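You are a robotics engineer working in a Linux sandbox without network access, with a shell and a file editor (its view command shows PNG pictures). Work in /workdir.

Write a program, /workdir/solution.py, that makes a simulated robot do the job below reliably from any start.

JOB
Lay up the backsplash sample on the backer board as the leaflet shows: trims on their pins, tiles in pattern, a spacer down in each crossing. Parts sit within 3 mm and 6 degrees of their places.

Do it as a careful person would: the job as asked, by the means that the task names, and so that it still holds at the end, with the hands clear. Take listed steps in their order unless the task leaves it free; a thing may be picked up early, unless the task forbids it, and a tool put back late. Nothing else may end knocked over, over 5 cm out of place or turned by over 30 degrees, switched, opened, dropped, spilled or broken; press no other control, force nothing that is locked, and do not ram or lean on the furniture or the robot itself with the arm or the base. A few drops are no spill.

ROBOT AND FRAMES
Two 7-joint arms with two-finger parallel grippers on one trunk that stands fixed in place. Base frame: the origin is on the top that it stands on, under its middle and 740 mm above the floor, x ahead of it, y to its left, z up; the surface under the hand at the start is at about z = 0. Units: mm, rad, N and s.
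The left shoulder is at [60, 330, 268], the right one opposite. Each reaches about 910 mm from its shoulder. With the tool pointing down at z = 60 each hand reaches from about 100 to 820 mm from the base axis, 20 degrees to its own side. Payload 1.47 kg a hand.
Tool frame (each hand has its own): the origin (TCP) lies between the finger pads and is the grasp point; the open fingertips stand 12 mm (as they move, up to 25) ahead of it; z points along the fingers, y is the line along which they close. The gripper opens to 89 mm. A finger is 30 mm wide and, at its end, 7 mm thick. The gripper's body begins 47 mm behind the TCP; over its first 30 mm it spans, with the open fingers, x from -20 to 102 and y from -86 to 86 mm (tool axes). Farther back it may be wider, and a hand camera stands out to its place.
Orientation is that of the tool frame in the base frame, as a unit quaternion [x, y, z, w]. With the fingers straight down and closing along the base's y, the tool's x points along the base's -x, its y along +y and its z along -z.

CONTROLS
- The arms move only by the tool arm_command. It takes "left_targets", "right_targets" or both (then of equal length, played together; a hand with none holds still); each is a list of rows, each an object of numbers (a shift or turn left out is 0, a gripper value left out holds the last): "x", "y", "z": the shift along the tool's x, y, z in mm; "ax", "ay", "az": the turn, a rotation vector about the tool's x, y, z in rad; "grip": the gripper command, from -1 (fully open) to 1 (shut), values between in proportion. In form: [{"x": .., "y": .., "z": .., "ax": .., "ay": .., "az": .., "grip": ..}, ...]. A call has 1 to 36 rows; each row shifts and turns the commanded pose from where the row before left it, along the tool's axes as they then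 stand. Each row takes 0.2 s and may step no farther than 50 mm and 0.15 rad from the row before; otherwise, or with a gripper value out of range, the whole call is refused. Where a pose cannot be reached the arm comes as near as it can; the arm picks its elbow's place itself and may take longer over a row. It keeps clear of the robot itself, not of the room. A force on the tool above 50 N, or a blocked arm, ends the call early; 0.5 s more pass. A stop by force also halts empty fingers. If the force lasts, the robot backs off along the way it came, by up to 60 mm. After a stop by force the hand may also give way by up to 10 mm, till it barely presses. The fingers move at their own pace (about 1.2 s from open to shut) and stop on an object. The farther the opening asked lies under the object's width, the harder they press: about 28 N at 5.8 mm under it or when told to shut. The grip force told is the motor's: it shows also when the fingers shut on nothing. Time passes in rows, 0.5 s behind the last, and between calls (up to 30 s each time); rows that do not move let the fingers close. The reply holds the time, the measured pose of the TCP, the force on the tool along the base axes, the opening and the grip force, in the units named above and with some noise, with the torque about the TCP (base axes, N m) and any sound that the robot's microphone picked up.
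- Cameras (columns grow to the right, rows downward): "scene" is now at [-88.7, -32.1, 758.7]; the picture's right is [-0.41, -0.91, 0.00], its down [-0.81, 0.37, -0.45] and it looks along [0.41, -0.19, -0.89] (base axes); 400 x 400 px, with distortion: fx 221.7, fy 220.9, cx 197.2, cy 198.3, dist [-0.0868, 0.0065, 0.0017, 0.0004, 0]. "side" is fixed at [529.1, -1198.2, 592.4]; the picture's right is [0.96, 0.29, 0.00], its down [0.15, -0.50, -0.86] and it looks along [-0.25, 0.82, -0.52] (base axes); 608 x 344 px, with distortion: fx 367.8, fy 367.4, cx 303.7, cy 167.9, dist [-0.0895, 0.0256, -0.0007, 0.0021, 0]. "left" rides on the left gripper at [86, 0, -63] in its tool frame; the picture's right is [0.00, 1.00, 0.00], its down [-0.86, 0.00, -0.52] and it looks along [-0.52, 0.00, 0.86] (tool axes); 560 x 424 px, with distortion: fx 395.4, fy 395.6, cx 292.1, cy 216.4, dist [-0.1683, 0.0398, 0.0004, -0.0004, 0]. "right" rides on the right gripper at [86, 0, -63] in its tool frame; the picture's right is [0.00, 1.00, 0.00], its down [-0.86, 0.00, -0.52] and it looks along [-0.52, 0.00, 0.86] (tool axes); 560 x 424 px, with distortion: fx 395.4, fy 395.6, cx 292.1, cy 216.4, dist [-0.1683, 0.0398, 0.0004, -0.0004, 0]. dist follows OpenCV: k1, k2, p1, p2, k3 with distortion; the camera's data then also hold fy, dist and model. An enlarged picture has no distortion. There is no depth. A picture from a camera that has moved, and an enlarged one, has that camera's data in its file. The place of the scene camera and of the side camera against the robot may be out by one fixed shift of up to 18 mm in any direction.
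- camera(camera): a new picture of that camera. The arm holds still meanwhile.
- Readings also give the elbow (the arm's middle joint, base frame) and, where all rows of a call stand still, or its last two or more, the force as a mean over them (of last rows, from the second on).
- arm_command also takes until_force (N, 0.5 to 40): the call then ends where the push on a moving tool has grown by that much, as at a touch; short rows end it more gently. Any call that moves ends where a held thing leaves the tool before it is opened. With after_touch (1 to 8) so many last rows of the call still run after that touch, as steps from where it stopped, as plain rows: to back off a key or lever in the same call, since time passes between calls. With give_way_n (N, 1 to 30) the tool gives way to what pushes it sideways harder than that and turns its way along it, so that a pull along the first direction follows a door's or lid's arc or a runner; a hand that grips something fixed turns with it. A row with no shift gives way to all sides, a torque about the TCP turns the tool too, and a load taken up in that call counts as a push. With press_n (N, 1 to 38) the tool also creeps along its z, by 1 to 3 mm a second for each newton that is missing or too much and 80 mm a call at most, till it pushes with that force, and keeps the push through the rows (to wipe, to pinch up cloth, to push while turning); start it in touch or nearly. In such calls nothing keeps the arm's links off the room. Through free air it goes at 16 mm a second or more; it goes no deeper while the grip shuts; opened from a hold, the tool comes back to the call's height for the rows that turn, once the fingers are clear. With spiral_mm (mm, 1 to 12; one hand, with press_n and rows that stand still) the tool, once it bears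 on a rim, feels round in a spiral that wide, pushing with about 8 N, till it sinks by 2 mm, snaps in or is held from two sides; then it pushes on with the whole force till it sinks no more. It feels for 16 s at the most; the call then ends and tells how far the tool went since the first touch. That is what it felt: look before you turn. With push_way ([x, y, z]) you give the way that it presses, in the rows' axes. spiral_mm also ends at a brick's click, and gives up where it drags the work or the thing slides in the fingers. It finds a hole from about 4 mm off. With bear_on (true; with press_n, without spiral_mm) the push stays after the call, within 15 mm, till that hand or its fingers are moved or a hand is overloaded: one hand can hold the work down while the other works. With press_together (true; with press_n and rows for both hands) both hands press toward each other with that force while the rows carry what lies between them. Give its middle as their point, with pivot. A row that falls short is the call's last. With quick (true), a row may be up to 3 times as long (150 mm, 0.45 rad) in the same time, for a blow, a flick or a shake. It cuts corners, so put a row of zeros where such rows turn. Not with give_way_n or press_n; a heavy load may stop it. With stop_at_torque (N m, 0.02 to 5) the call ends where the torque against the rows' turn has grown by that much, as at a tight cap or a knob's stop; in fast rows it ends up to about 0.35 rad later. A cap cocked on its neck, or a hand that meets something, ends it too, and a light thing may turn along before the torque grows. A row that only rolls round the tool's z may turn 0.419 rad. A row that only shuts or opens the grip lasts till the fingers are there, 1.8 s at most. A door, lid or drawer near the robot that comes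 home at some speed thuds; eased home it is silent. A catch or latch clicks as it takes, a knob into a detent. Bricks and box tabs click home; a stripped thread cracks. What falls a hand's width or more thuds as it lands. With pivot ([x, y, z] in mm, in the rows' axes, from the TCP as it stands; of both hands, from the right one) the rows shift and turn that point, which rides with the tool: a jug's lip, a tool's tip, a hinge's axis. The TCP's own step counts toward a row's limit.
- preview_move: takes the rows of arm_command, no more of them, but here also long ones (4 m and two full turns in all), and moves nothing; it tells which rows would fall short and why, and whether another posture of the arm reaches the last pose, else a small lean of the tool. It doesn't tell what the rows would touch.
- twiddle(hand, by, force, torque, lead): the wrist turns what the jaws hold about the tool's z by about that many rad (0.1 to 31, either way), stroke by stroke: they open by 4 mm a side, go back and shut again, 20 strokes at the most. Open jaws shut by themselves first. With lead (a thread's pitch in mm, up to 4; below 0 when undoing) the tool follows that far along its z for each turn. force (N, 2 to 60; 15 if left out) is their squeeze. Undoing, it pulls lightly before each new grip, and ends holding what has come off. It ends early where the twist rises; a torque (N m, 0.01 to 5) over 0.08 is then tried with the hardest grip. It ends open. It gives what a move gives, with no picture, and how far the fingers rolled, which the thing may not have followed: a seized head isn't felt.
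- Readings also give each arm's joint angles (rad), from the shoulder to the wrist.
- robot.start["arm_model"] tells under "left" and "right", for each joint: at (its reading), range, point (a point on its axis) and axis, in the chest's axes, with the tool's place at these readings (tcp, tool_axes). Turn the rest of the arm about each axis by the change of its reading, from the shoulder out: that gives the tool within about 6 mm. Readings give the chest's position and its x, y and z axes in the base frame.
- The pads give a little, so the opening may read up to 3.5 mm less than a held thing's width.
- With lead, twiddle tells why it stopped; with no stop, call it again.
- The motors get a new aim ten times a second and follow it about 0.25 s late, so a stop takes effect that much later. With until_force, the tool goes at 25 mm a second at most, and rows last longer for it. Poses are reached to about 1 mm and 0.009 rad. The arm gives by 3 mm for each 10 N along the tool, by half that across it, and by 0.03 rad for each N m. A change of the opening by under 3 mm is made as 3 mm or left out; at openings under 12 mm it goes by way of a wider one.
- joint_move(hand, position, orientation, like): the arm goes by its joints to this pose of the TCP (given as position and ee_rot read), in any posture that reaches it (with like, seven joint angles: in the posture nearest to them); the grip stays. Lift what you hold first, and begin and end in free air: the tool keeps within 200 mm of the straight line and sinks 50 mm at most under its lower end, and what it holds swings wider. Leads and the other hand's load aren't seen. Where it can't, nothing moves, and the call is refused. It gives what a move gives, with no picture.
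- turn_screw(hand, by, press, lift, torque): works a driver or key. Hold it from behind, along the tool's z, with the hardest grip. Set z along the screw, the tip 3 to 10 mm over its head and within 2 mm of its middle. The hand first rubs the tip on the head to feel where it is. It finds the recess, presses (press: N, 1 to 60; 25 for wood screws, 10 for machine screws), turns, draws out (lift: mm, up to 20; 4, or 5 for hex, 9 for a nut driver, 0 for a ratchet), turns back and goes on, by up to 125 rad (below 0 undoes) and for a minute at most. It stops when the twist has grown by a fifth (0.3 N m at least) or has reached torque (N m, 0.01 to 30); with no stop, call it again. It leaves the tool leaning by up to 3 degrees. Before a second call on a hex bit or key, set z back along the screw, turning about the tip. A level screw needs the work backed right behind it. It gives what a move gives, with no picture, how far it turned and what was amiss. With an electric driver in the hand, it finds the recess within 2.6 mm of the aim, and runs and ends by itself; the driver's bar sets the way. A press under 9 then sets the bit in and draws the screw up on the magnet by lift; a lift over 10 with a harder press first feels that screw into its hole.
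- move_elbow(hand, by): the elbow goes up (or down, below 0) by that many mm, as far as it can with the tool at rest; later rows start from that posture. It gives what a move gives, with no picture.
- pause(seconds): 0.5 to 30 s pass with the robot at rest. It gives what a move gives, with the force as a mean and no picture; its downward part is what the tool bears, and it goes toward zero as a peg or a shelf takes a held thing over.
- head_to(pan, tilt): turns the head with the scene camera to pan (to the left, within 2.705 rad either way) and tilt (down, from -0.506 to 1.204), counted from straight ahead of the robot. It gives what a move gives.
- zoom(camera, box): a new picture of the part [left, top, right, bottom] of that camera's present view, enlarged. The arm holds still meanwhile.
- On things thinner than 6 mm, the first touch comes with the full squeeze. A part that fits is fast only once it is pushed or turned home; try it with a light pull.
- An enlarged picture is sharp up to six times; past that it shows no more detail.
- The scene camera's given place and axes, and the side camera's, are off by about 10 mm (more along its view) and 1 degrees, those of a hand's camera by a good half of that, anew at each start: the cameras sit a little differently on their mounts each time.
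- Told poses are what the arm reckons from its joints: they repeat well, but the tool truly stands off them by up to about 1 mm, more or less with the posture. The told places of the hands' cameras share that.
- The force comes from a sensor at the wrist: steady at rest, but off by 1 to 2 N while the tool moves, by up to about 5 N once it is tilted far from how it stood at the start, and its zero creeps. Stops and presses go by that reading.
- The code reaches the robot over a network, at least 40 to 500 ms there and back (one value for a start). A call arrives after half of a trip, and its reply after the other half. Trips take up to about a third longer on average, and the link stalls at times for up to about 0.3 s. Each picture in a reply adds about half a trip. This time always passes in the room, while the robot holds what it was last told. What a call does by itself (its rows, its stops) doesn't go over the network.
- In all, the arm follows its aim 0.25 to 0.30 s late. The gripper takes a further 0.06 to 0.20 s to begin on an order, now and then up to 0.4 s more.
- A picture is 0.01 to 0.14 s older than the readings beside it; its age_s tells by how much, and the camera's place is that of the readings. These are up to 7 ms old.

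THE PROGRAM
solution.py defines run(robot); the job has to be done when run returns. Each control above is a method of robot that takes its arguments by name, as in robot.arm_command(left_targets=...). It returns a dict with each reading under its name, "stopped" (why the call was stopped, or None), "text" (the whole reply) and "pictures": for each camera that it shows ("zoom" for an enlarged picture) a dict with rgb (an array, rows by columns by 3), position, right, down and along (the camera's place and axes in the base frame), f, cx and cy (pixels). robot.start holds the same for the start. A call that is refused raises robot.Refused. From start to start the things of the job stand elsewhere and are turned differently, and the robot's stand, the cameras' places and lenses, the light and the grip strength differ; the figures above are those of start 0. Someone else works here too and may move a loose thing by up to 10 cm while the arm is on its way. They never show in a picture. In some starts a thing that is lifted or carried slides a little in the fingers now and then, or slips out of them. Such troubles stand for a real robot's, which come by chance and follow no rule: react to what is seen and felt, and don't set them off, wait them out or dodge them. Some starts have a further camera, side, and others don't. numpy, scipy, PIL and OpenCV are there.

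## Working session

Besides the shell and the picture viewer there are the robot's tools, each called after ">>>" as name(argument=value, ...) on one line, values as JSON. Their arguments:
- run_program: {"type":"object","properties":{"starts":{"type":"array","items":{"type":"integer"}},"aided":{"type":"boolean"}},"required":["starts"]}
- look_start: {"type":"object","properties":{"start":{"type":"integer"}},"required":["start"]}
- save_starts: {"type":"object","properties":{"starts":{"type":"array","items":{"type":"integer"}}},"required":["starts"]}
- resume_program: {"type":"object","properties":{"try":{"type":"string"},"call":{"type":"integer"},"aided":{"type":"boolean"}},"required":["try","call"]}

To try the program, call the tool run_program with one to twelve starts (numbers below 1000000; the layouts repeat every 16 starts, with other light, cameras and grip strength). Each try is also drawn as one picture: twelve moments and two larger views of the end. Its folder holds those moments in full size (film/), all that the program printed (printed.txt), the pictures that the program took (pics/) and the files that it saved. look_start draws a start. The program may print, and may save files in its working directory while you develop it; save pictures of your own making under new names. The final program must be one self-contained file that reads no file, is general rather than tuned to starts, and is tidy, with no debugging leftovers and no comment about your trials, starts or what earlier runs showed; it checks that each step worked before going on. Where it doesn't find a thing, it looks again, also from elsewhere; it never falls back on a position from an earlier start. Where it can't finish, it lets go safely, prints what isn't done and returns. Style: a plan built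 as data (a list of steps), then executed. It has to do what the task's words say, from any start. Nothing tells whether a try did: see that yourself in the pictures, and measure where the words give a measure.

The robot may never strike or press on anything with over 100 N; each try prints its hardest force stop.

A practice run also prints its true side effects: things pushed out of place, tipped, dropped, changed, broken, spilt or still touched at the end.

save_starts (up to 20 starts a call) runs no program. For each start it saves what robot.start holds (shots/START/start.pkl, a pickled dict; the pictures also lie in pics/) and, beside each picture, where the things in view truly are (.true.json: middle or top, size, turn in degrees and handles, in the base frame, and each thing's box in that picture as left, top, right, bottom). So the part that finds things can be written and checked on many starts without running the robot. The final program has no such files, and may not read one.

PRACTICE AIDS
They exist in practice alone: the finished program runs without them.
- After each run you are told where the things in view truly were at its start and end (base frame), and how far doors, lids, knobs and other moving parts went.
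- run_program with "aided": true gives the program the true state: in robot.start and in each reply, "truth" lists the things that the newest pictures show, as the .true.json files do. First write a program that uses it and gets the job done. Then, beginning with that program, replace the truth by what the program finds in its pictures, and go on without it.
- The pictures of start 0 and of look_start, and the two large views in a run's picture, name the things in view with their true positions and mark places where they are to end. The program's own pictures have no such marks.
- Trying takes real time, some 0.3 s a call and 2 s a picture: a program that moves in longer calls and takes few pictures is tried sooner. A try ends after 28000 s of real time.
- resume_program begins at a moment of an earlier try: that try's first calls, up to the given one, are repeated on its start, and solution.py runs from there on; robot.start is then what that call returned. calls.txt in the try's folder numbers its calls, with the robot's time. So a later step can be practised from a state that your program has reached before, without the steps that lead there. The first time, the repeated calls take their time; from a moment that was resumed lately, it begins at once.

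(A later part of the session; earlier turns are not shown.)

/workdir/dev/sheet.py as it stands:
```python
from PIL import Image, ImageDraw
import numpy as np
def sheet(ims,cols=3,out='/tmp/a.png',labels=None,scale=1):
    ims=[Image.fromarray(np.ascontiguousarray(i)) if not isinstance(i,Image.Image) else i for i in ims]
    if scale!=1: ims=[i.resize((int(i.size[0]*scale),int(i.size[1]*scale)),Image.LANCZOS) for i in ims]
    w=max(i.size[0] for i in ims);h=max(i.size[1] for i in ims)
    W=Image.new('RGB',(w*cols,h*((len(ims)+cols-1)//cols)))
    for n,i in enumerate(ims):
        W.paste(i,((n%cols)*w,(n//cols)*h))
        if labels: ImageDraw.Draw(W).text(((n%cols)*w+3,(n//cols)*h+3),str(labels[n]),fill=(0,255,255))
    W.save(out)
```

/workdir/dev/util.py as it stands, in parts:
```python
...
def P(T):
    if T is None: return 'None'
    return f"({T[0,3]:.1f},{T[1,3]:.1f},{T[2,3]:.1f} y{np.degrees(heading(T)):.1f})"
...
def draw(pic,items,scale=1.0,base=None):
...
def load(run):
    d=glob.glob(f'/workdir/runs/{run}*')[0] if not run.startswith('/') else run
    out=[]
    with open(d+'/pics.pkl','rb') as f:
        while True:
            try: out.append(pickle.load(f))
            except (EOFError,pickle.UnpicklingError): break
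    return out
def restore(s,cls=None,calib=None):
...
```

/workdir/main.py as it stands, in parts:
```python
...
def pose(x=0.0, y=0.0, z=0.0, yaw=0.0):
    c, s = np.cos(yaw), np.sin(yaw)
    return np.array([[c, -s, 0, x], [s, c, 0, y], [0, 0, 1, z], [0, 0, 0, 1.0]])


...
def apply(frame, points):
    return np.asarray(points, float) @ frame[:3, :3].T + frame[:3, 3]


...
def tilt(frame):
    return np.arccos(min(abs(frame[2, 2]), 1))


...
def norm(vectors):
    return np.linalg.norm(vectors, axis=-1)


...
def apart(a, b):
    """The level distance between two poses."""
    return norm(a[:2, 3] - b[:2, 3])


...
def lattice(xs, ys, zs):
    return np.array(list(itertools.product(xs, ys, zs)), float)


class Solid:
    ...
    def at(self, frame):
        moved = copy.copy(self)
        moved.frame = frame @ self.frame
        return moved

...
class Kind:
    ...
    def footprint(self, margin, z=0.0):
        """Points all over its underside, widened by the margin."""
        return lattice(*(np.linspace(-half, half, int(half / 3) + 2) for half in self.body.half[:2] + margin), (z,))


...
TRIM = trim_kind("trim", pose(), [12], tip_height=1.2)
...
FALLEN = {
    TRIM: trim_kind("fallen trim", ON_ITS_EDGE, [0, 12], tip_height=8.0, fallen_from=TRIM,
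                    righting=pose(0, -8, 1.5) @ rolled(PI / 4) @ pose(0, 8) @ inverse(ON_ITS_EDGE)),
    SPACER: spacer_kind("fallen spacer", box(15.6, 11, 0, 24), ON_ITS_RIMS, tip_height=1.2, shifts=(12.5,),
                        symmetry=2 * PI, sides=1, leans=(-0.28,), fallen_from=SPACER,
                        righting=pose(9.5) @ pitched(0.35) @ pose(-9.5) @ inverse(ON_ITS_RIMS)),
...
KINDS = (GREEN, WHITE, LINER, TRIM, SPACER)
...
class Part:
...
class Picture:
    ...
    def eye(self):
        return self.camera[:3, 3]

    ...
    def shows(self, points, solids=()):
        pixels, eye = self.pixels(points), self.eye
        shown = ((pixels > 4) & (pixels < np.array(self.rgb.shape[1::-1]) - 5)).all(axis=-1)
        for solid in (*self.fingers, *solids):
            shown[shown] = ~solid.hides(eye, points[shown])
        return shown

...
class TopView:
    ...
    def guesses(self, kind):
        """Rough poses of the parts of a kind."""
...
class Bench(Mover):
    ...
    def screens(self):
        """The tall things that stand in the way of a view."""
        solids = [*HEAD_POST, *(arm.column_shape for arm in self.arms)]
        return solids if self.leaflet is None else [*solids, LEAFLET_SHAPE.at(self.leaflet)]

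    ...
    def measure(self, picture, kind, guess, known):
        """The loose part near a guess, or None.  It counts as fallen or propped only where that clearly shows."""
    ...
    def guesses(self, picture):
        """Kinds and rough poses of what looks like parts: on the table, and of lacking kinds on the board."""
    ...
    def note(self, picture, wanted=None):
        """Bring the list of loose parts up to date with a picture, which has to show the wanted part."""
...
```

View /tmp/v.png

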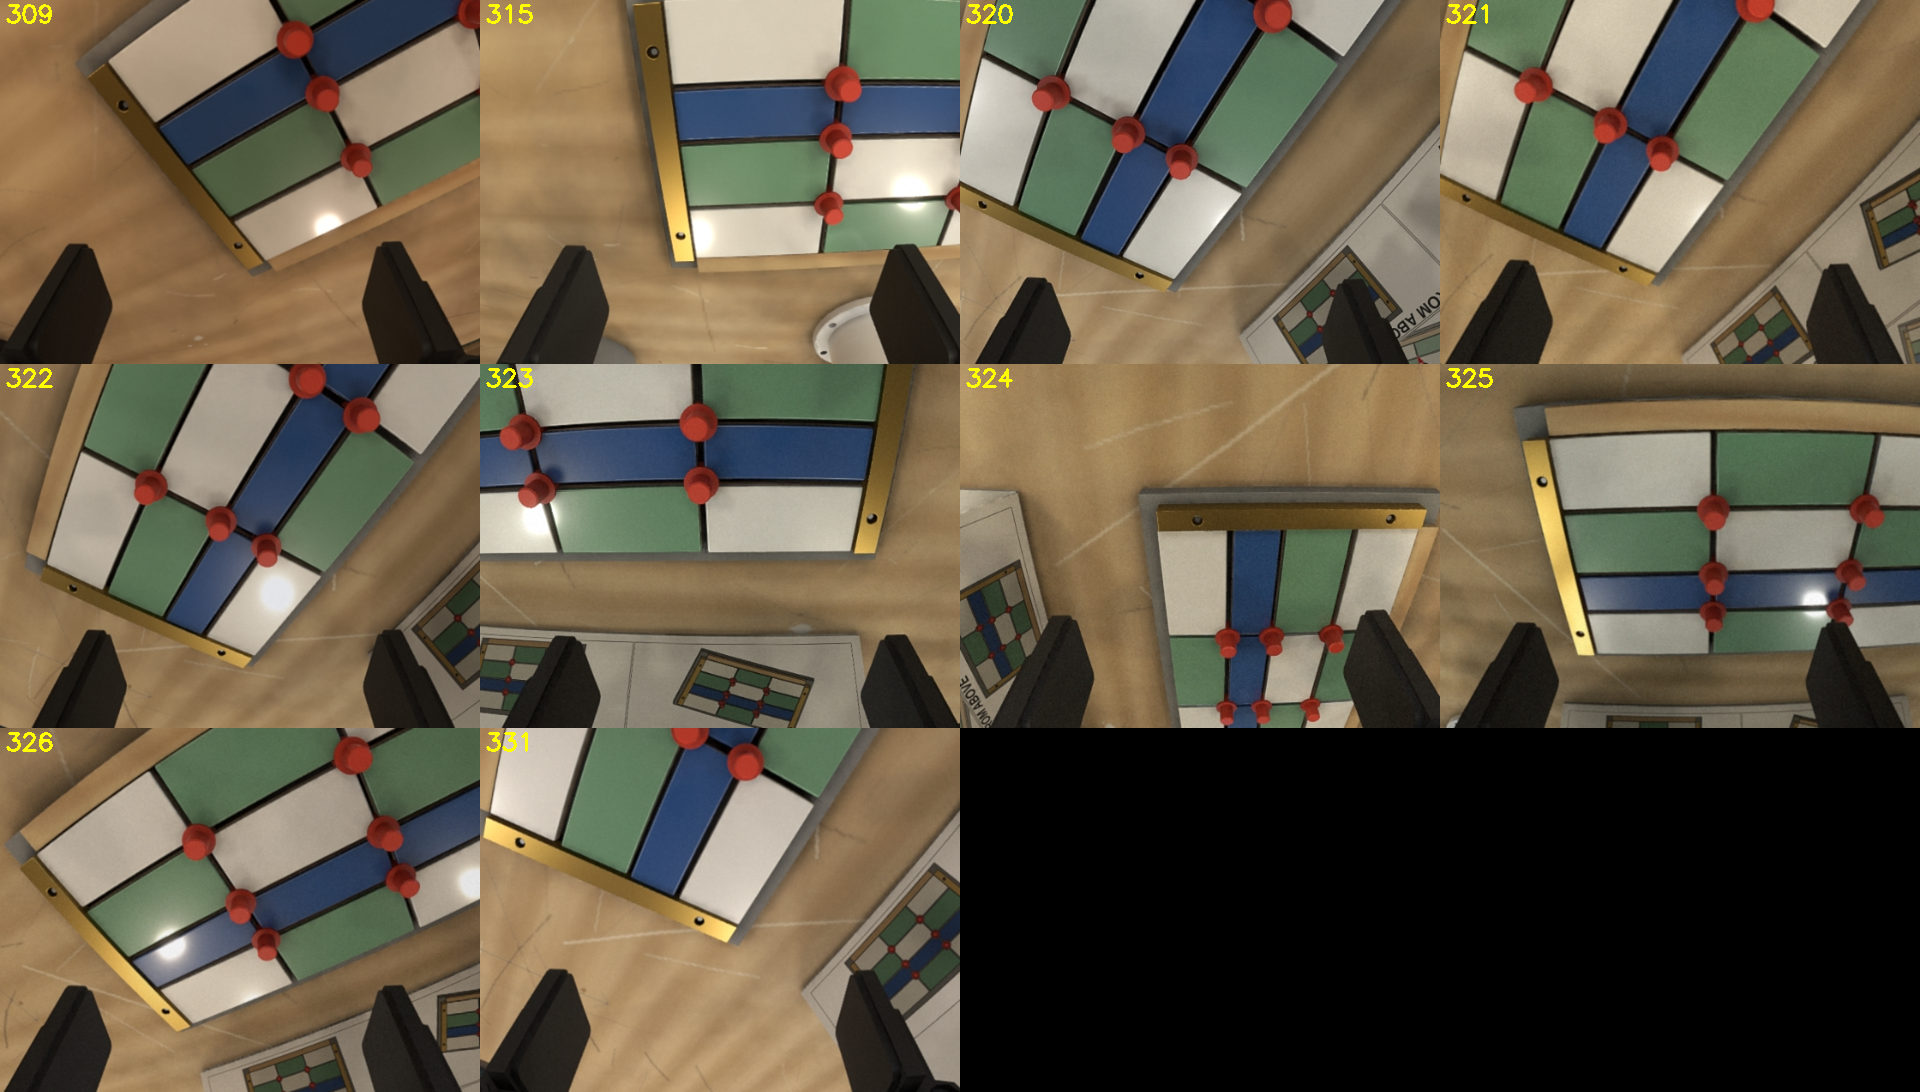

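```bash
cd /workdir && W=230 dev/L 037_start309 140 360 | grep -v "fit_board\|line_up" | cut -c1-230 | head -90
```

```text
[ 158.7 c66] enter 94 routes -> left cost 3.3 (39.1,-216.7,101.5 y56.3 tilt-0.0,20.1) (39.1,-216.7,41.5 y56.3 tilt-0.0,20.1) (53.6,-174.1,41.5 y56.3 tilt-0.0,20.1) [cpu 2.21]
[ 158.7 c67] picture #20 left
[ 158.7 c67] note wanted (38.8,-216.3,0.0 y26.3) #20 green:4 white:5 blue :3 trim:1 space:6
[ 160.5 c69] enter 94 routes -> left cost 3.3 (38.2,-217.1,101.5 y56.3 tilt0.0,20.1) (38.2,-217.1,41.5 y56.3 tilt0.0,20.1) (52.7,-174.4,41.5 y56.3 tilt0.0,20.1)
[ 160.5 c69] drag trim [-15.83 -42.12] (38.2,-217.1,41.5 y56.3 tilt0.0,20.1)
[ 163.6 c71] feel_down by 12.0 short 6.4
[ 168.4 c74] picture #21 left
[ 168.4 c74] note wanted (53.1,-175.6,0.0 y25.4) #21 green:4 white:5 blue :3 trim:1 space:6
[ 168.4 c74] drag_clear -> True [cpu 3.66]
[ 170.8 c76] enter 24 routes -> left cost 2.8 (57.7,-173.5,100.0 y25.4) (57.7,-173.5,26.8 y25.4) (57.7,-173.5,71.8 y25.4) (591.4,0.5,71.8 y91.9) (591.4,0.5,53.8 y91.9) (591.4,0.5,38.8 y91.9)
[ 170.8 c77] picture #22 left
[ 170.8 c77] measure ODD #22 trim (52.2,-174.6,-0.5 y25.3 tilt6.4,0.0)
[ 170.8 c77] note wanted (52.2,-174.6,-0.5 y25.3 tilt6.4,0.0) #22 green:4 white:5 blue :3 trim:1 space:6
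[ 173.1 c79] enter 24 routes -> left cost 2.8 (56.7,-172.4,99.5 y25.3) (58.1,-175.4,28.6 y25.3 tilt6.4,0.0) (56.7,-172.4,74.3 y25.3) (591.4,0.5,74.3 y91.9) (591.4,0.5,56.3 y91.9) (591.4,0.5,41.3 y91.9)
[ 174.6 c81] picture #23 left
[ 174.6 c81] note wanted (52.9,-175.3,0.0 y25.2) #23 green:4 white:5 blue :3 trim:1 space:6
[ 178.9 c83] feel_down by 28.0 short 0.4
[ 180.3 c84] pick_up trim (52.9,-175.3,-0.5 y25.2 tilt6.4,0.0) hold (5.0,0.1,29.8 y-0.0) w 16.3
[ 193.1 c88] picture #24 left
[ 193.1 c88] in_hand #24 hold (5.9,-0.6,29.4 y0.1) 94/96 pin30
[ 199.3 c92] feel_down by 15.0 short 3.1
[ 202.7 c95] picture #25 left
[ 202.7 c95] gauge #25 trim (-169.5,3.3,12.0 y90.0) 183/187 pin59
[ 202.7 c95] finish ----- left trim
[ 202.7 c95] lay ===== left trim: (-169.5,3.3,12.0 y90.0) misfit 0.34 [cpu 4.63]
[ 202.7 c95] move_aside -> False
[ 202.7 c95] drag_clear -> False
[ 202.7 c95] move_aside -> False
[ 202.7 c95] SETBACK no trim can be brought to its place
[ 206.2 c97] enter 250 routes -> left cost -11.9 (567.5,16.9,200.0 y120.0)
[ 206.2 c98] picture #26 left
[ 206.2 c98] measure ODD #26 fallen spacer (443.3,-171.1,0.0 y-108.7)
[ 206.2 c98] measure ODD #26 fallen spacer (501.5,-185.4,0.0 y114.2)
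[ 206.2 c98] note #26 green:4 white:5 blue :3 trim:0 space:6 [cpu 1.17]
[ 209.4 c99] enter 250 routes -> left cost -12.0 (567.5,123.6,200.0 y90.0)
[ 209.4 c100] picture #27 left
[ 209.4 c100] note #27 green:4 white:5 blue :3 trim:0 space:6
[ 212.4 c101] enter 248 routes -> left cost -11.0 (573.5,240.3,315.0 y60.0)
[ 212.4 c102] picture #28 left
[ 212.4 c102] note #28 green:4 white:5 blue :3 trim:0 space:6 [cpu 1.02]
[ 216.3 c103] enter 236 routes -> left cost -12.0 (198.5,-9.7,315.0 y0.0)
[ 216.3 c104] picture #29 left
[ 216.3 c104] note #29 green:4 white:5 blue :3 trim:0 space:6 [cpu 1.15]
[ 230.7 c109] enter 250 routes -> right cost -12.0 (698.5,-322.2,315.0 y-90.0)
[ 230.7 c110] picture #30 right
[ 230.7 c110] note #30 green:4 white:5 blue :3 trim:0 space:6 [cpu 1.16]
[ 248.4 c116] enter 250 routes -> left cost -12.0 (698.5,302.8,315.0 y-150.0)
[ 248.4 c117] picture #31 left
[ 248.4 c117] note #31 green:4 white:5 blue :3 trim:0 space:6
[ 256.1 c119] enter 244 routes -> left cost -10.5 (-51.5,552.8,315.0 y120.0)
[ 256.1 c120] picture #32 left
[ 256.1 c120] note #32 green:4 white:5 blue :3 trim:0 space:6
[ 267.8 c124] enter 244 routes -> left cost -10.7 (75.5,-134.7,315.0 y60.0)
[ 267.8 c125] picture #33 left
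[ 267.8 c125] note #33 green:4 white:5 blue :3 trim:0 space:6
[ 281.3 c129] enter 238 routes -> right cost -12.0 (638.0,-509.7,315.0 y-60.0)
[ 281.3 c130] picture #34 right
[ 281.3 c130] note #34 green:4 white:5 blue :3 trim:0 space:6
[ 285.6 c131] enter 244 routes -> right cost -11.7 (75.5,-634.7,315.0 y-90.0)
[ 285.6 c132] picture #35 right
[ 285.6 c132] note #35 green:4 white:5 blue :3 trim:0 space:6
[ 294.6 c136] enter 240 routes -> right cost -11.9 (75.5,118.4,315.0 y-30.0)
[ 294.6 c137] picture #36 right
[ 294.6 c137] note #36 green:4 white:5 blue :3 trim:1 space:6
[ 298.5 c138] enter 250 routes -> right cost -12.0 (571.6,-101.5,170.0 y-90.0)
[ 298.5 c139] picture #37 right
[ 298.5 c139] note #37 green:4 white:5 blue :3 trim:1 space:6
[ 298.5 c139] doubtful_steps DOUBT []
[ 298.5 c139] enter 24 routes -> NONE
[ 298.5 c139] move_aside -> False
[ 306.9 c142] enter 105 routes -> right cost 2.8 (-4.3,173.6,101.5 y-33.7 tilt0.0,20.1) (-4.3,173.6,41.5 y-33.7 tilt0.0,20.1) (93.8,154.3,41.5 y-33.7 tilt0.0,20.1)
[ 306.9 c143] picture #38 right
[ 306.9 c143] note wanted (-3.6,173.4,0.0 y55.9) #38 green:4 white:5 blue :3 trim:1 space:6
[ 310.0 c145] enter 105 routes -> right cost 0.5 (-3.6,173.4,99.6 y10.9) (-3.6,173.4,39.6 y10.9) (94.6,154.0,39.6 y10.9)
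[ 310.0 c145] drag trim [-97.4 22.64] (-3.6,173.4,39.6 y10.9)
[ 313.2 c147] feel_down by 12.0 short 4.9
[ 320.4 c150] picture #39 right
[ 320.4 c150] measure ODD #39 trim (87.9,153.3,6.1 y42.5 tilt28.5,-1.0) [cpu 1.19]
[ 320.4 c150] note wanted (87.9,153.3,6.1 y42.5 tilt28.5,-1.0) #39 green:4 white:5 blue :3 trim:1 space:6 [cpu 1.27]
[ 320.4 c150] drag_clear -> True [cpu 3.51]
[ 334.9 c156] enter 24 routes -> right cost 3.6 (84.2,150.0,106.1 y-137.5) (93.2,139.3,31.7 y-137.5 tilt-28.5,1.0) (84.2,150.0,74.3 y-137.5) (253.1,-20.8,74.3 y-88.1) (253.1,-20.8,56.3 y-88.1) (253.1,-20.8,41.3 y-88.1)
[ 334.9 c157] picture #40 right
[ 334.9 c157] note wanted (87.2,150.5,0.0 y42.8) #40 green:4 white:5 blue :3 trim:1 space:6
[ 337.4 c159] enter 24 routes -> right cost 1.6 (83.6,147.1,100.0 y-137.2) (83.6,147.1,26.8 y-137.2) (83.6,147.1,71.8 y-137.2) (253.1,-20.8,71.8 y-88.1) (253.1,-20.8,53.8 y-88.1) (253.1,-20.8,38.8 y-88.1)
[ 338.8 c161] picture #41 right
[ 338.8 c161] note wanted (87.5,150.6,0.0 y42.8) #41 green:4 white:5 blue :3 trim:1 space:6
[ 342.1 c162] feel_down by 28.0 short 0.8
[ 343.5 c163] pick_up trim (87.5,150.6,0.0 y42.8) hold (-5.0,-0.0,27.7 y180.0) w 15.9
[ 355.6 c167] picture #42 right
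[ 355.6 c167] in_hand #42 hold (-4.8,0.5,28.4 y179.9) 84/87 pin32
```

```bash
cd /workdir && python3 dev/show.py 037_start309:21,22,24,38,39,40 037_start325:15,16,26,27,28,29; cat dev/show.py
```

```text
import sys; sys.path.insert(0,'/workdir/dev')
from util import *
# usage: show.py run:n run:n ... ; draws known loose parts
ims=[];lab=[];C={}
for a in sys.argv[1:]:
    run,n=a.split(':'); run=run if '_' in run else glob.glob(f'/workdir/runs/*_start{run}')[-1].split('/')[-1]
    if run not in C: C[run]={s['n']:s for s in load(run)}
    for k in n.split(','):
        b,pic=restore(C[run][int(k)]); nxt=C[run].get(int(k)+1,C[run][int(k)]); K={x.name:x for x in (*KINDS,*FALLEN.values())}
        items=[(K[nm].body.at(at),(255,0,255)) for nm,at,_ in nxt['loose']]+[(s,(0,255,255)) for s in b.tall[2:]]
        ims.append(draw(pic,items)); lab.append(f'{run[-3:]} #{k}')
sheet(ims,cols=min(3,len(ims)),out='/tmp/v.png',labels=lab)
```

View /tmp/v.png

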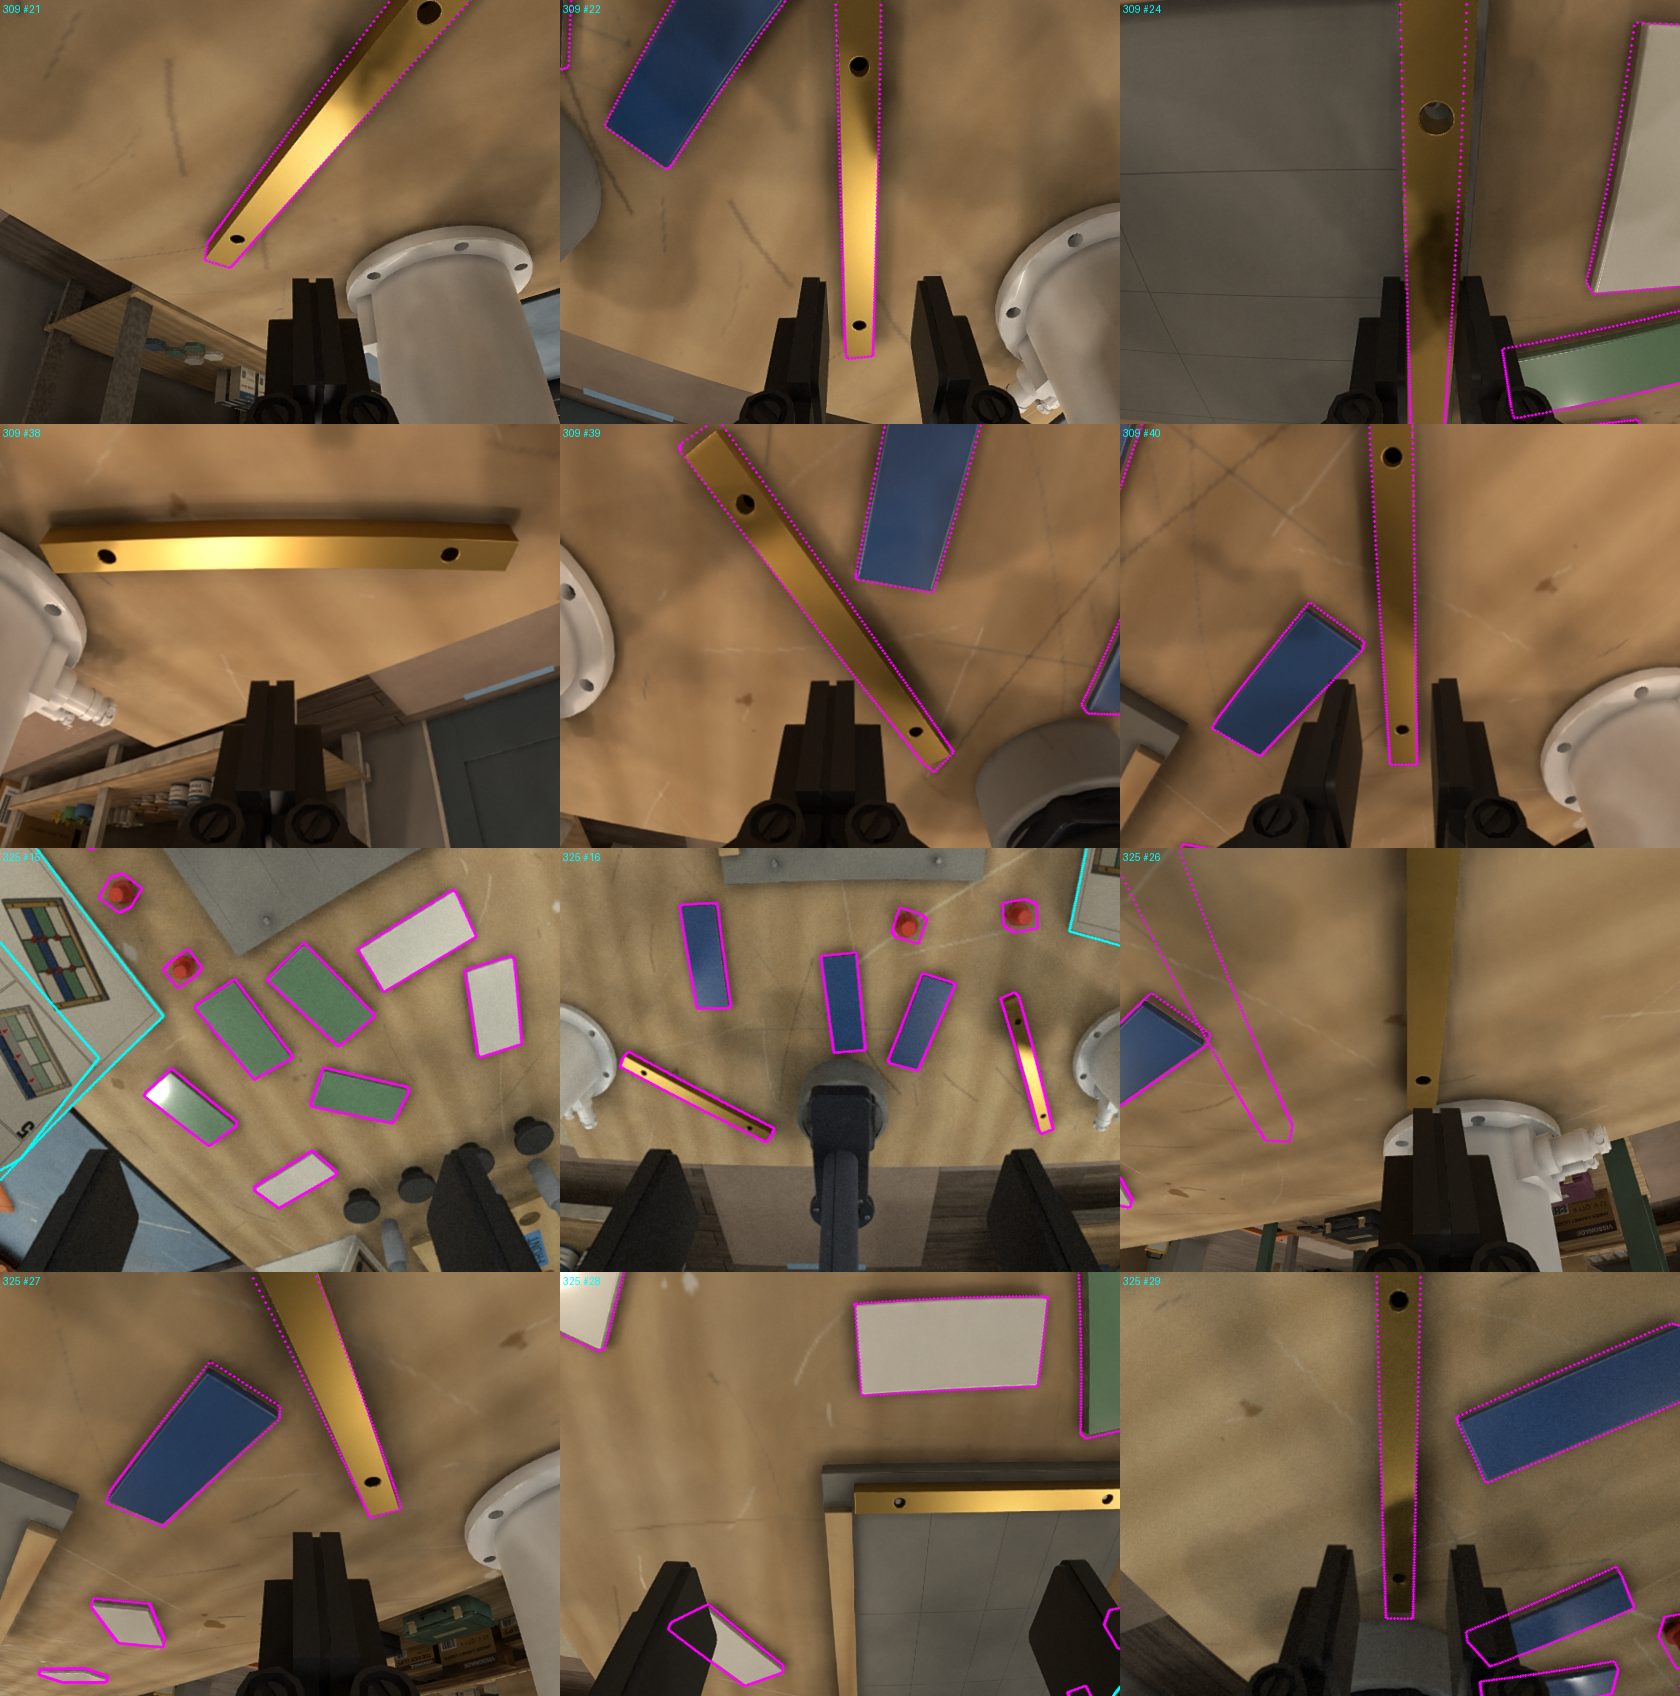

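```bash
cd /workdir && export OMP_NUM_THREADS=1 && cat > /tmp/miss.py <<'EOF'
import sys; sys.path.insert(0,'/workdir/dev')
from util import *
S=load('037_start309'); true=pose(-3.6,173.4,0,np.radians(55.9)); ims=[];lab=[]
for s in S[:36]:
    b,pic=restore(s)
    if b.board is None: continue
    pts=apply(true,TRIM.footprint(0,12)); f=pic.shows(pts,b.screens()).mean()
    if f>0.3:
        b.cells=apply(b.board, lattice(np.arange(-600, 601, 40), np.arange(-440, 441, 40), (0,)))
        g=[(k.name,P(x)) for k,x in b.guesses(pic) if apart(x,true)<100]
        m=b.measure(pic,TRIM,true,False)
        print(s['n'],round(f,2),'dist',norm(true[:3,3]-pic.eye).round(),(1.7*pic.eye[2]).round(),g,m and P(m.at))
        ims.append(draw(pic,[(TRIM.body.at(true),(255,0,255))])); lab.append(str(s['n']))
sheet(ims,cols=min(3,len(ims)),out='/tmp/v.png',labels=lab)
EOF
python3 /tmp/miss.py; dev/L 037_start309 0 150 | grep "note\|enter" | cut -c1-150
```

```text
16 1.0 dist 516.0 654.0 [('trim', '(3.9,164.0,-2.0 y54.7)')] (-3.4,171.3,0.0 y56.0)
28 0.34 dist 745.0 659.0 [] None
29 1.0 dist 517.0 655.0 [('trim', '(5.0,165.5,-2.0 y54.7)')] (-3.8,171.3,0.0 y56.0)
32 0.38 dist 604.0 655.0 [] None
36 1.0 dist 422.0 649.0 [('trim', '(-0.6,170.1,-2.0 y54.7)')] (-3.6,173.1,0.0 y56.3)
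[ 24.6 c9] enter 250 routes -> left cost -12.0 (191.7,-30.0,350.0 y180.0)
[ 39.0 c15] enter 250 routes -> right cost -12.0 (439.3,-125.6,350.0 y-84.3)
[ 43.7 c17] enter 245 routes -> right cost -12.0 (439.3,147.7,350.0 y99.1)
[ 48.4 c19] enter 250 routes -> right cost -12.0 (517.5,-303.8,350.0 y-60.0)
[ 53.8 c21] enter 250 routes -> right cost -12.0 (355.7,-5.9,160.0 y179.3)
[ 57.1 c23] enter 250 routes -> right cost -12.0 (429.1,30.7,160.0 y87.6)
[ 61.0 c25] enter 250 routes -> right cost -12.0 (392.4,-42.6,160.0 y-38.5)
[ 63.5 c27] enter 250 routes -> right cost -11.9 (465.7,-42.6,160.0 y-78.6)
[ 78.5 c33] enter 243 routes -> left cost -12.0 (430.7,-135.9,350.0 y-100.2)
[ 84.0 c35] enter 250 routes -> left cost -12.0 (430.7,137.4,350.0 y83.1)
[ 86.3 c37] enter 250 routes -> left cost -12.0 (355.7,67.4,160.0 y94.6)
[ 89.5 c39] enter 250 routes -> left cost -12.0 (355.7,-5.9,160.0 y2.9)
[ 92.9 c41] enter 250 routes -> left cost -12.0 (392.4,-42.6,160.0 y-88.8)
[ 96.2 c43] enter 250 routes -> left cost -12.0 (355.7,-5.9,160.0 y179.5)
[ 96.2 c44] note #2 green:2 white:3 blue :2 trim:0 space:6 [cpu 1.02]
[ 96.2 c44] note #3 green:3 white:3 blue :3 trim:0 space:6 [cpu 1.74]
[ 96.2 c44] note #5 green:3 white:3 blue :3 trim:0 space:6
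[ 96.2 c44] note #6 green:3 white:3 blue :3 trim:0 space:6
[ 96.2 c44] note #7 green:3 white:3 blue :3 trim:0 space:6
[ 96.2 c44] note #8 green:3 white:3 blue :3 trim:0 space:6
[ 96.2 c44] note #9 green:3 white:3 blue :3 trim:0 space:6 [cpu 1.32]
[ 96.2 c44] note #10 green:3 white:3 blue :3 trim:0 space:6 [cpu 1.19]
[ 96.2 c44] note #11 green:3 white:3 blue :3 trim:0 space:6
[ 96.2 c44] note #12 green:3 white:3 blue :3 trim:0 space:6
[ 96.2 c44] note #13 green:3 white:3 blue :3 trim:0 space:6
[ 96.2 c44] note #14 green:3 white:3 blue :3 trim:0 space:6
[ 109.9 c45] enter 248 routes -> left cost -12.0 (448.5,365.3,315.0 y90.0)
[ 109.9 c46] note #15 green:3 white:4 blue :3 trim:0 space:6
[ 113.5 c47] enter 239 routes -> left cost -11.2 (198.5,-9.7,315.0 y0.0)
[ 113.5 c48] note #16 green:3 white:4 blue :3 trim:1 space:6 [cpu 1.00]
[ 117.7 c49] enter 250 routes -> left cost -10.5 (636.0,52.8,315.0 y90.0)
[ 117.7 c50] note #17 green:4 white:4 blue :3 trim:1 space:6 [cpu 1.06]
[ 125.5 c51] enter 248 routes -> left cost -10.8 (698.5,302.8,315.0 y-150.0)
[ 125.5 c52] note #18 green:4 white:4 blue :3 trim:1 space:6
[ 137.3 c56] enter 248 routes -> right cost -12.0 (698.5,-322.2,315.0 y150.0)
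[ 137.3 c57] note #19 green:4 white:5 blue :3 trim:1 space:6
[ 137.3 c57] enter 24 routes -> NONE
```

View /tmp/v.png

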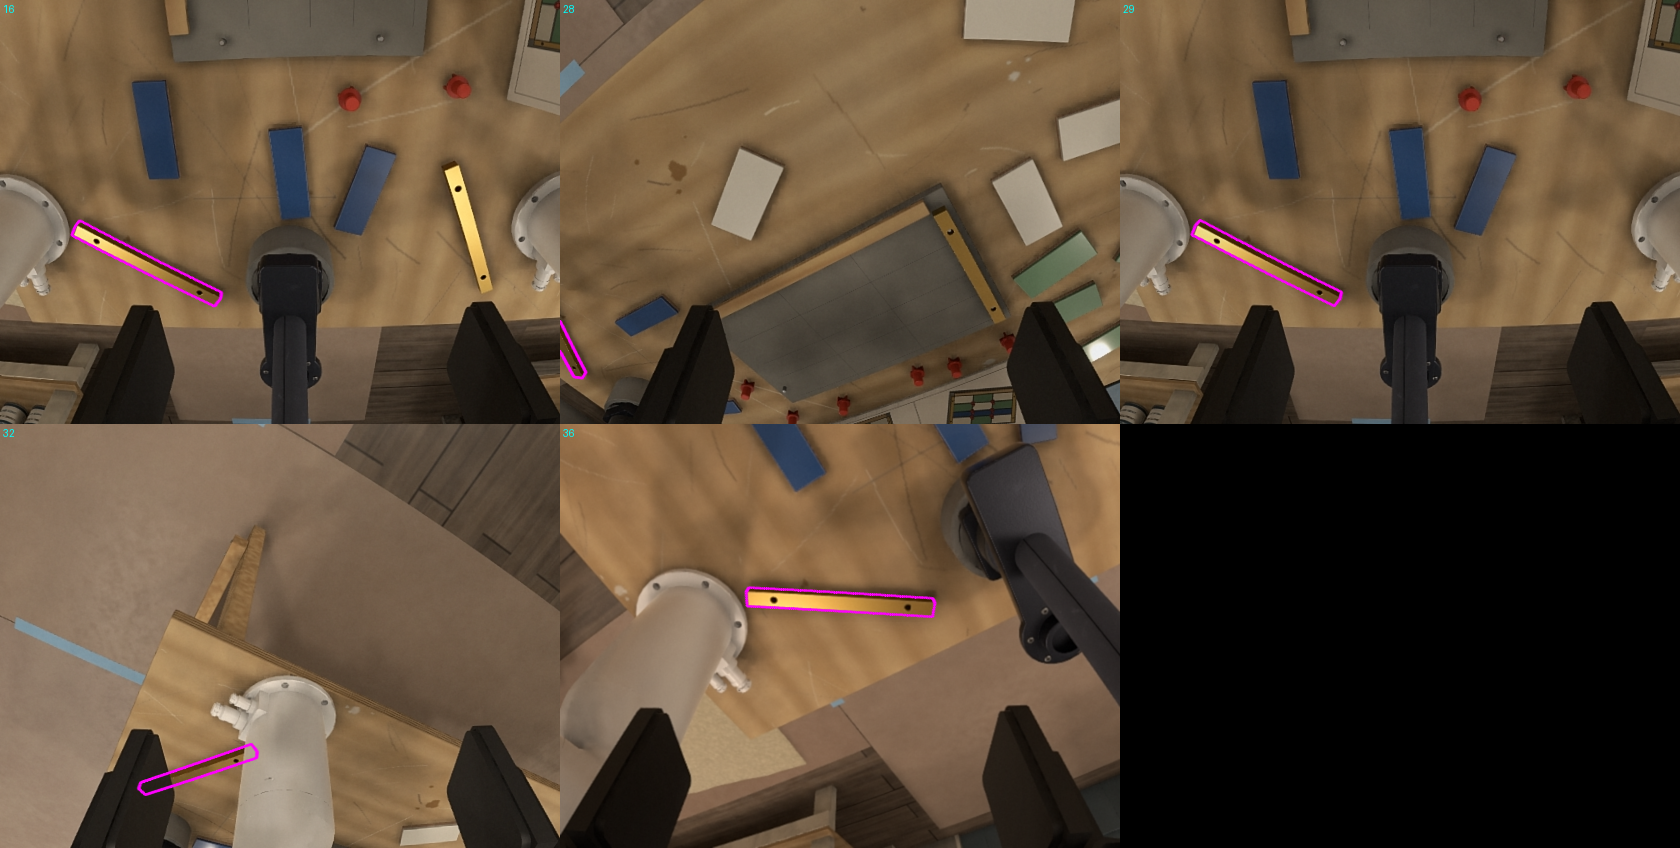

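```bash
cd /workdir && cat dev/note_eval.py; cat dev/util.py | head -60
```

```text
import sys,re; sys.path.insert(0,'/workdir/dev')
from util import *
from multiprocessing import Pool
cv2.setNumThreads(1)
data=pickle.load(open('/tmp/noted.pkl','rb'))
def odd(x): return x['tilt']>2 or min(abs(x['centre'][2]-5),abs(x['centre'][2]-17))>1.5
def one(k):
    s=data[k]; b,pic=restore(s); T=[x for x in s['truth'] if 'tile' in x['name'] or 'trim' in x['name']]
    O=[x for x in T if 'tile' in x['name'] and odd(x)]
    near=lambda p,x:norm(p.at[:2,3]-x['centre'][:2])
    w=None
    if s['wanted']:
        xy=[float(v) for v in s['wanted'].split(',')[:2]]; w=min(b.loose,key=lambda p:norm(p.at[:2,3]-xy))
    b.loose=[p for p in b.loose if p is w or all(near(p,x)>25 for x in O)]
    before={id(p):p.at for p in b.loose}; t=time.process_time(); out=[]
    try: b.note(pic,w)
    except Setback: out.append(('lostwanted',s['run'],s['n'],w.kind.name))
    t=time.process_time()-t
    for p in b.loose:
        if p.kind.width==14 or (id(p) in before and before[id(p)] is p.at): continue
        c=apply(p.at,(0,0,p.kind.height/2)); x=min(T,key=lambda x:norm(c-x['centre'])) if T else None
        if x is None or norm(c-x['centre'])>25: out.append(('ghost',s['run'],s['n'],p.kind.name,P(inverse(b.board)@p.at),round(np.degrees(tilt(p.at))))); continue
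        out.append(('odd' if x in O else 'flat',s['run'],s['n'],round(float(norm(c-x['centre'])),1),round(np.degrees(tilt(p.at))),x['tilt'],round(p.seen_from)))
    for x in O:
        if all(near(p,x)>25 for p in b.loose):
            pts=np.array(x['centre'])+lattice((-40,40),(-40,40),(0,))
            if pic.shows(pts,b.screens()).all(): out.append(('missed',s['run'],s['n'],round(norm(pic.eye-x['centre']))))
    return out,t
keep=[k for k,s in enumerate(data) if not (s['run']=='204' and s['n']>206 or s['run']=='206' and s['n']>182 or s['run']=='201' and s['n']>240 or s['run']=='207' and s['n']>160)]
if len(sys.argv)>1: keep=[k for k in keep if any('tile' in x['name'] and odd(x) for x in data[k]['truth'])]
with Pool(2) as p: R=p.map(one,keep,8)
out=sum((r[0] for r in R),[]); print('cpu',np.percentile([r[1] for r in R],[50,90,100]))
F=[o for o in out if o[0]=='flat']; print([o[1:] for o in F if o[3]>5]); print('flat',len(F),'err',np.percentile([o[3] for o in F],[50,95,100]),'tilted',[o[1:] for o in F if o[4]>1][:25])
print('odd',' '.join(f"{o[1]}#{o[2]}:e{o[3]},{o[4]}/{o[5]},d{o[6]}" for o in out if o[0]=='odd' and (o[3]>4 or abs(o[4]-o[5])>4)),'of',sum(o[0]=='odd' for o in out))
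for k in ('missed','ghost','lostwanted'): L=[o[1:] for o in out if o[0]==k]; print(k,len(L),L[:14])
import sys,pickle,time,json,glob; sys.path[:0]=['/workdir','/workdir/dev']
from main import *
import main
from sheet import sheet
np.set_printoptions(precision=2,suppress=True,linewidth=220)
def P(T):
    if T is None: return 'None'
    return f"({T[0,3]:.1f},{T[1,3]:.1f},{T[2,3]:.1f} y{np.degrees(heading(T)):.1f})"
class FakeRobot:
    def __init__(s,n): s.start=pickle.load(open(f'/workdir/shots/{n}/start.pkl','rb'))
def draw(pic,items,scale=1.0,base=None):
    im=cv2.resize(pic.rgb,None,fx=scale,fy=scale,interpolation=cv2.INTER_CUBIC) if base is None else base
    for it,col in items:
        if isinstance(it,Solid):
            sk=outline(it,(0,0,0),2); f=np.einsum('nfk,nk->nf',sk[:,2:4],pic.eye-sk[:,0])>0
            px=pic.pixels(sk[f[:,0]!=f[:,1],0])
        elif isinstance(it,Fit):
            for p in it.match.pixels: cv2.circle(im,tuple(np.rint(((p+.5)*scale-.5)*4).astype(int)),3,(255,255,0),-1,cv2.LINE_AA,2)
            px=pic.pixels(apply(it.at,it.match.points))
        else: px=pic.pixels(it)
        for p in px: cv2.circle(im,tuple(np.rint(((p+.5)*scale-.5)*4).astype(int)),3,col,-1,cv2.LINE_AA,2)
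    return im
def load(run):
    d=glob.glob(f'/workdir/runs/{run}*')[0] if not run.startswith('/') else run
    out=[]
    with open(d+'/pics.pkl','rb') as f:
        while True:
            try: out.append(pickle.load(f))
            except (EOFError,pickle.UnpicklingError): break
    return out
def restore(s,cls=None,calib=None):
    b=(cls or getattr(main,'Job',Bench))(FakeRobot(0))
    arm=b.arms[s['side']=='right']
    c=calib or s
    arm.tool,arm.opening,arm.mount,arm.grey,arm.board=s['tool'],s['opening'],c['mount'],c['grey'],c['armboard']
    arm.aim=arm.tool; arm.angles=s['angles']
    b.board,b.leaflet=c['board'],c['leaflet']
    if b.leaflet is not None: b.tall+=[CARD.at(b.leaflet),CARD_FOOT.at(b.leaflet)]
    if b.board is not None:
        b.cells=apply(b.board,lattice(np.arange(-600,601,40),np.arange(-440,441,40),(0,))); b.is_table=np.zeros(len(b.cells),bool)
    K={k.name:k for k in (*KINDS,*FALLEN.values())}; S={t.name:t for t in PLAN}
    S.update({f'row {t.name[-1]}, {t.name[:-9]}':t for t in PLAN})
    b.loose=[Part(K[n],at,d) for n,at,d in s['loose']]; b.laid={S[n]:at for n,at in s['laid'].items()}
    if s.get('worktop') is not None: b.add_to_worktop(s['worktop'])
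    elif b.leaflet is not None:
        b.add_to_worktop(b.board_points(b.board))
        for p in b.loose: b.add_to_worktop(apply(p.at,p.kind.footprint(0)))
    b.active=arm; b.is_surveyed=bool(b.laid) or s["n"]>19
    pic=Picture(dict(s['shot'],rgb=cv2.imdecode(s['png'],1)),arm); pic.n=s['n']
    return b,pic
```

```bash
cd /workdir && export OMP_NUM_THREADS=1 && cat > dev/survey_eval.py <<'EOF'
"""How often parts in full view of a survey picture are found from scratch."""
import sys; sys.path.insert(0,'/workdir/dev')
from util import *
from multiprocessing import Pool
cv2.setNumThreads(1)
def one(run):
    S=load(run); first=[s for s in S if not s['laid']]
    ref=next(s for s in S if s['laid']); pre=first[-1]
    cal={side:[s for s in S if s['side']==side][-1] for side in ('left','right')}
    base=max((s for s in first if s['opening']>80 and s['loose']),key=lambda s:s['n'],default=None)
    nxt=S[[s['n'] for s in S].index(base['n'])+1]
    out=[]
    for s in first:
        if s['n']>base['n'] or s['n']<2 or s['opening']<80: continue
        b,pic=restore(s,calib=cal[s['side']]); b.is_surveyed=False
        K={k.name:k for k in (*KINDS,*FALLEN.values())}; true=[Part(K[n].upright,at,d) for n,at,d in nxt['loose'] if norm(at[:2,3]-b.board[:2,3])<620]
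        b.loose=[]; b.note(pic)
        for p in true:
            pts=apply(p.at,p.kind.footprint(3,p.kind.height))
            if pic.shows(pts,b.screens()).all() and norm(p.at[:3,3]-pic.eye)<1.6*pic.eye[2]:
                f=[q for q in b.loose if apart(q.at,p.at)<15]
                out.append((p.kind.name,'miss' if not f else 'ok' if f[0].kind is p.kind and tilt(f[0].at)<0.02 else 'odd',run,s['n']))
        out+=[(q.kind.name,'ghost',run,s['n'],P(q.at)) for q in b.loose if all(apart(q.at,p.at)>=15 for p in true)]
    return out
runs=[d.split('/')[-1] for pat in sys.argv[1:] for d in sorted(glob.glob(f'/workdir/runs/{pat}*'))]
with Pool(2) as p: R=sum(p.map(one,runs,1),[])
for k in KINDS: print(k.name,{w:sum(r[:2]==(k.name,w) for r in R) for w in ('ok','odd','miss')})
print('miss',[(r[0][:5],r[2][-3:],r[3]) for r in R if r[1]=='miss'][:40])
print('ghost',[(r[0],r[2][-3:],r[3],r[4]) for r in R if r[1]=='ghost'][:30])
EOF
time python3 dev/survey_eval.py 037 036
```

```text
green tile {'ok': 156, 'odd': 0, 'miss': 2}
white tile {'ok': 196, 'odd': 0, 'miss': 3}
blue liner {'ok': 121, 'odd': 0, 'miss': 4}
trim {'ok': 31, 'odd': 1, 'miss': 1}
spacer {'ok': 562, 'odd': 3, 'miss': 0}
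miss [('trim', '309', 17), ('white', '313', 2), ('blue ', '315', 3), ('blue ', '315', 4), ('blue ', '315', 10), ('blue ', '315', 16), ('white', '316', 2), ('white', '316', 10), ('green', '318', 3), ('green', '319', 2)]
ghost [('fallen trim', '309', 19, '(1049.6,-414.1,0.0 y-179.8)'), ('fallen spacer', '323', 18, '(482.2,-292.2,0.0 y88.0)')]
real	1m43.960s
user	3m11.727s
sys	0m5.223s
```

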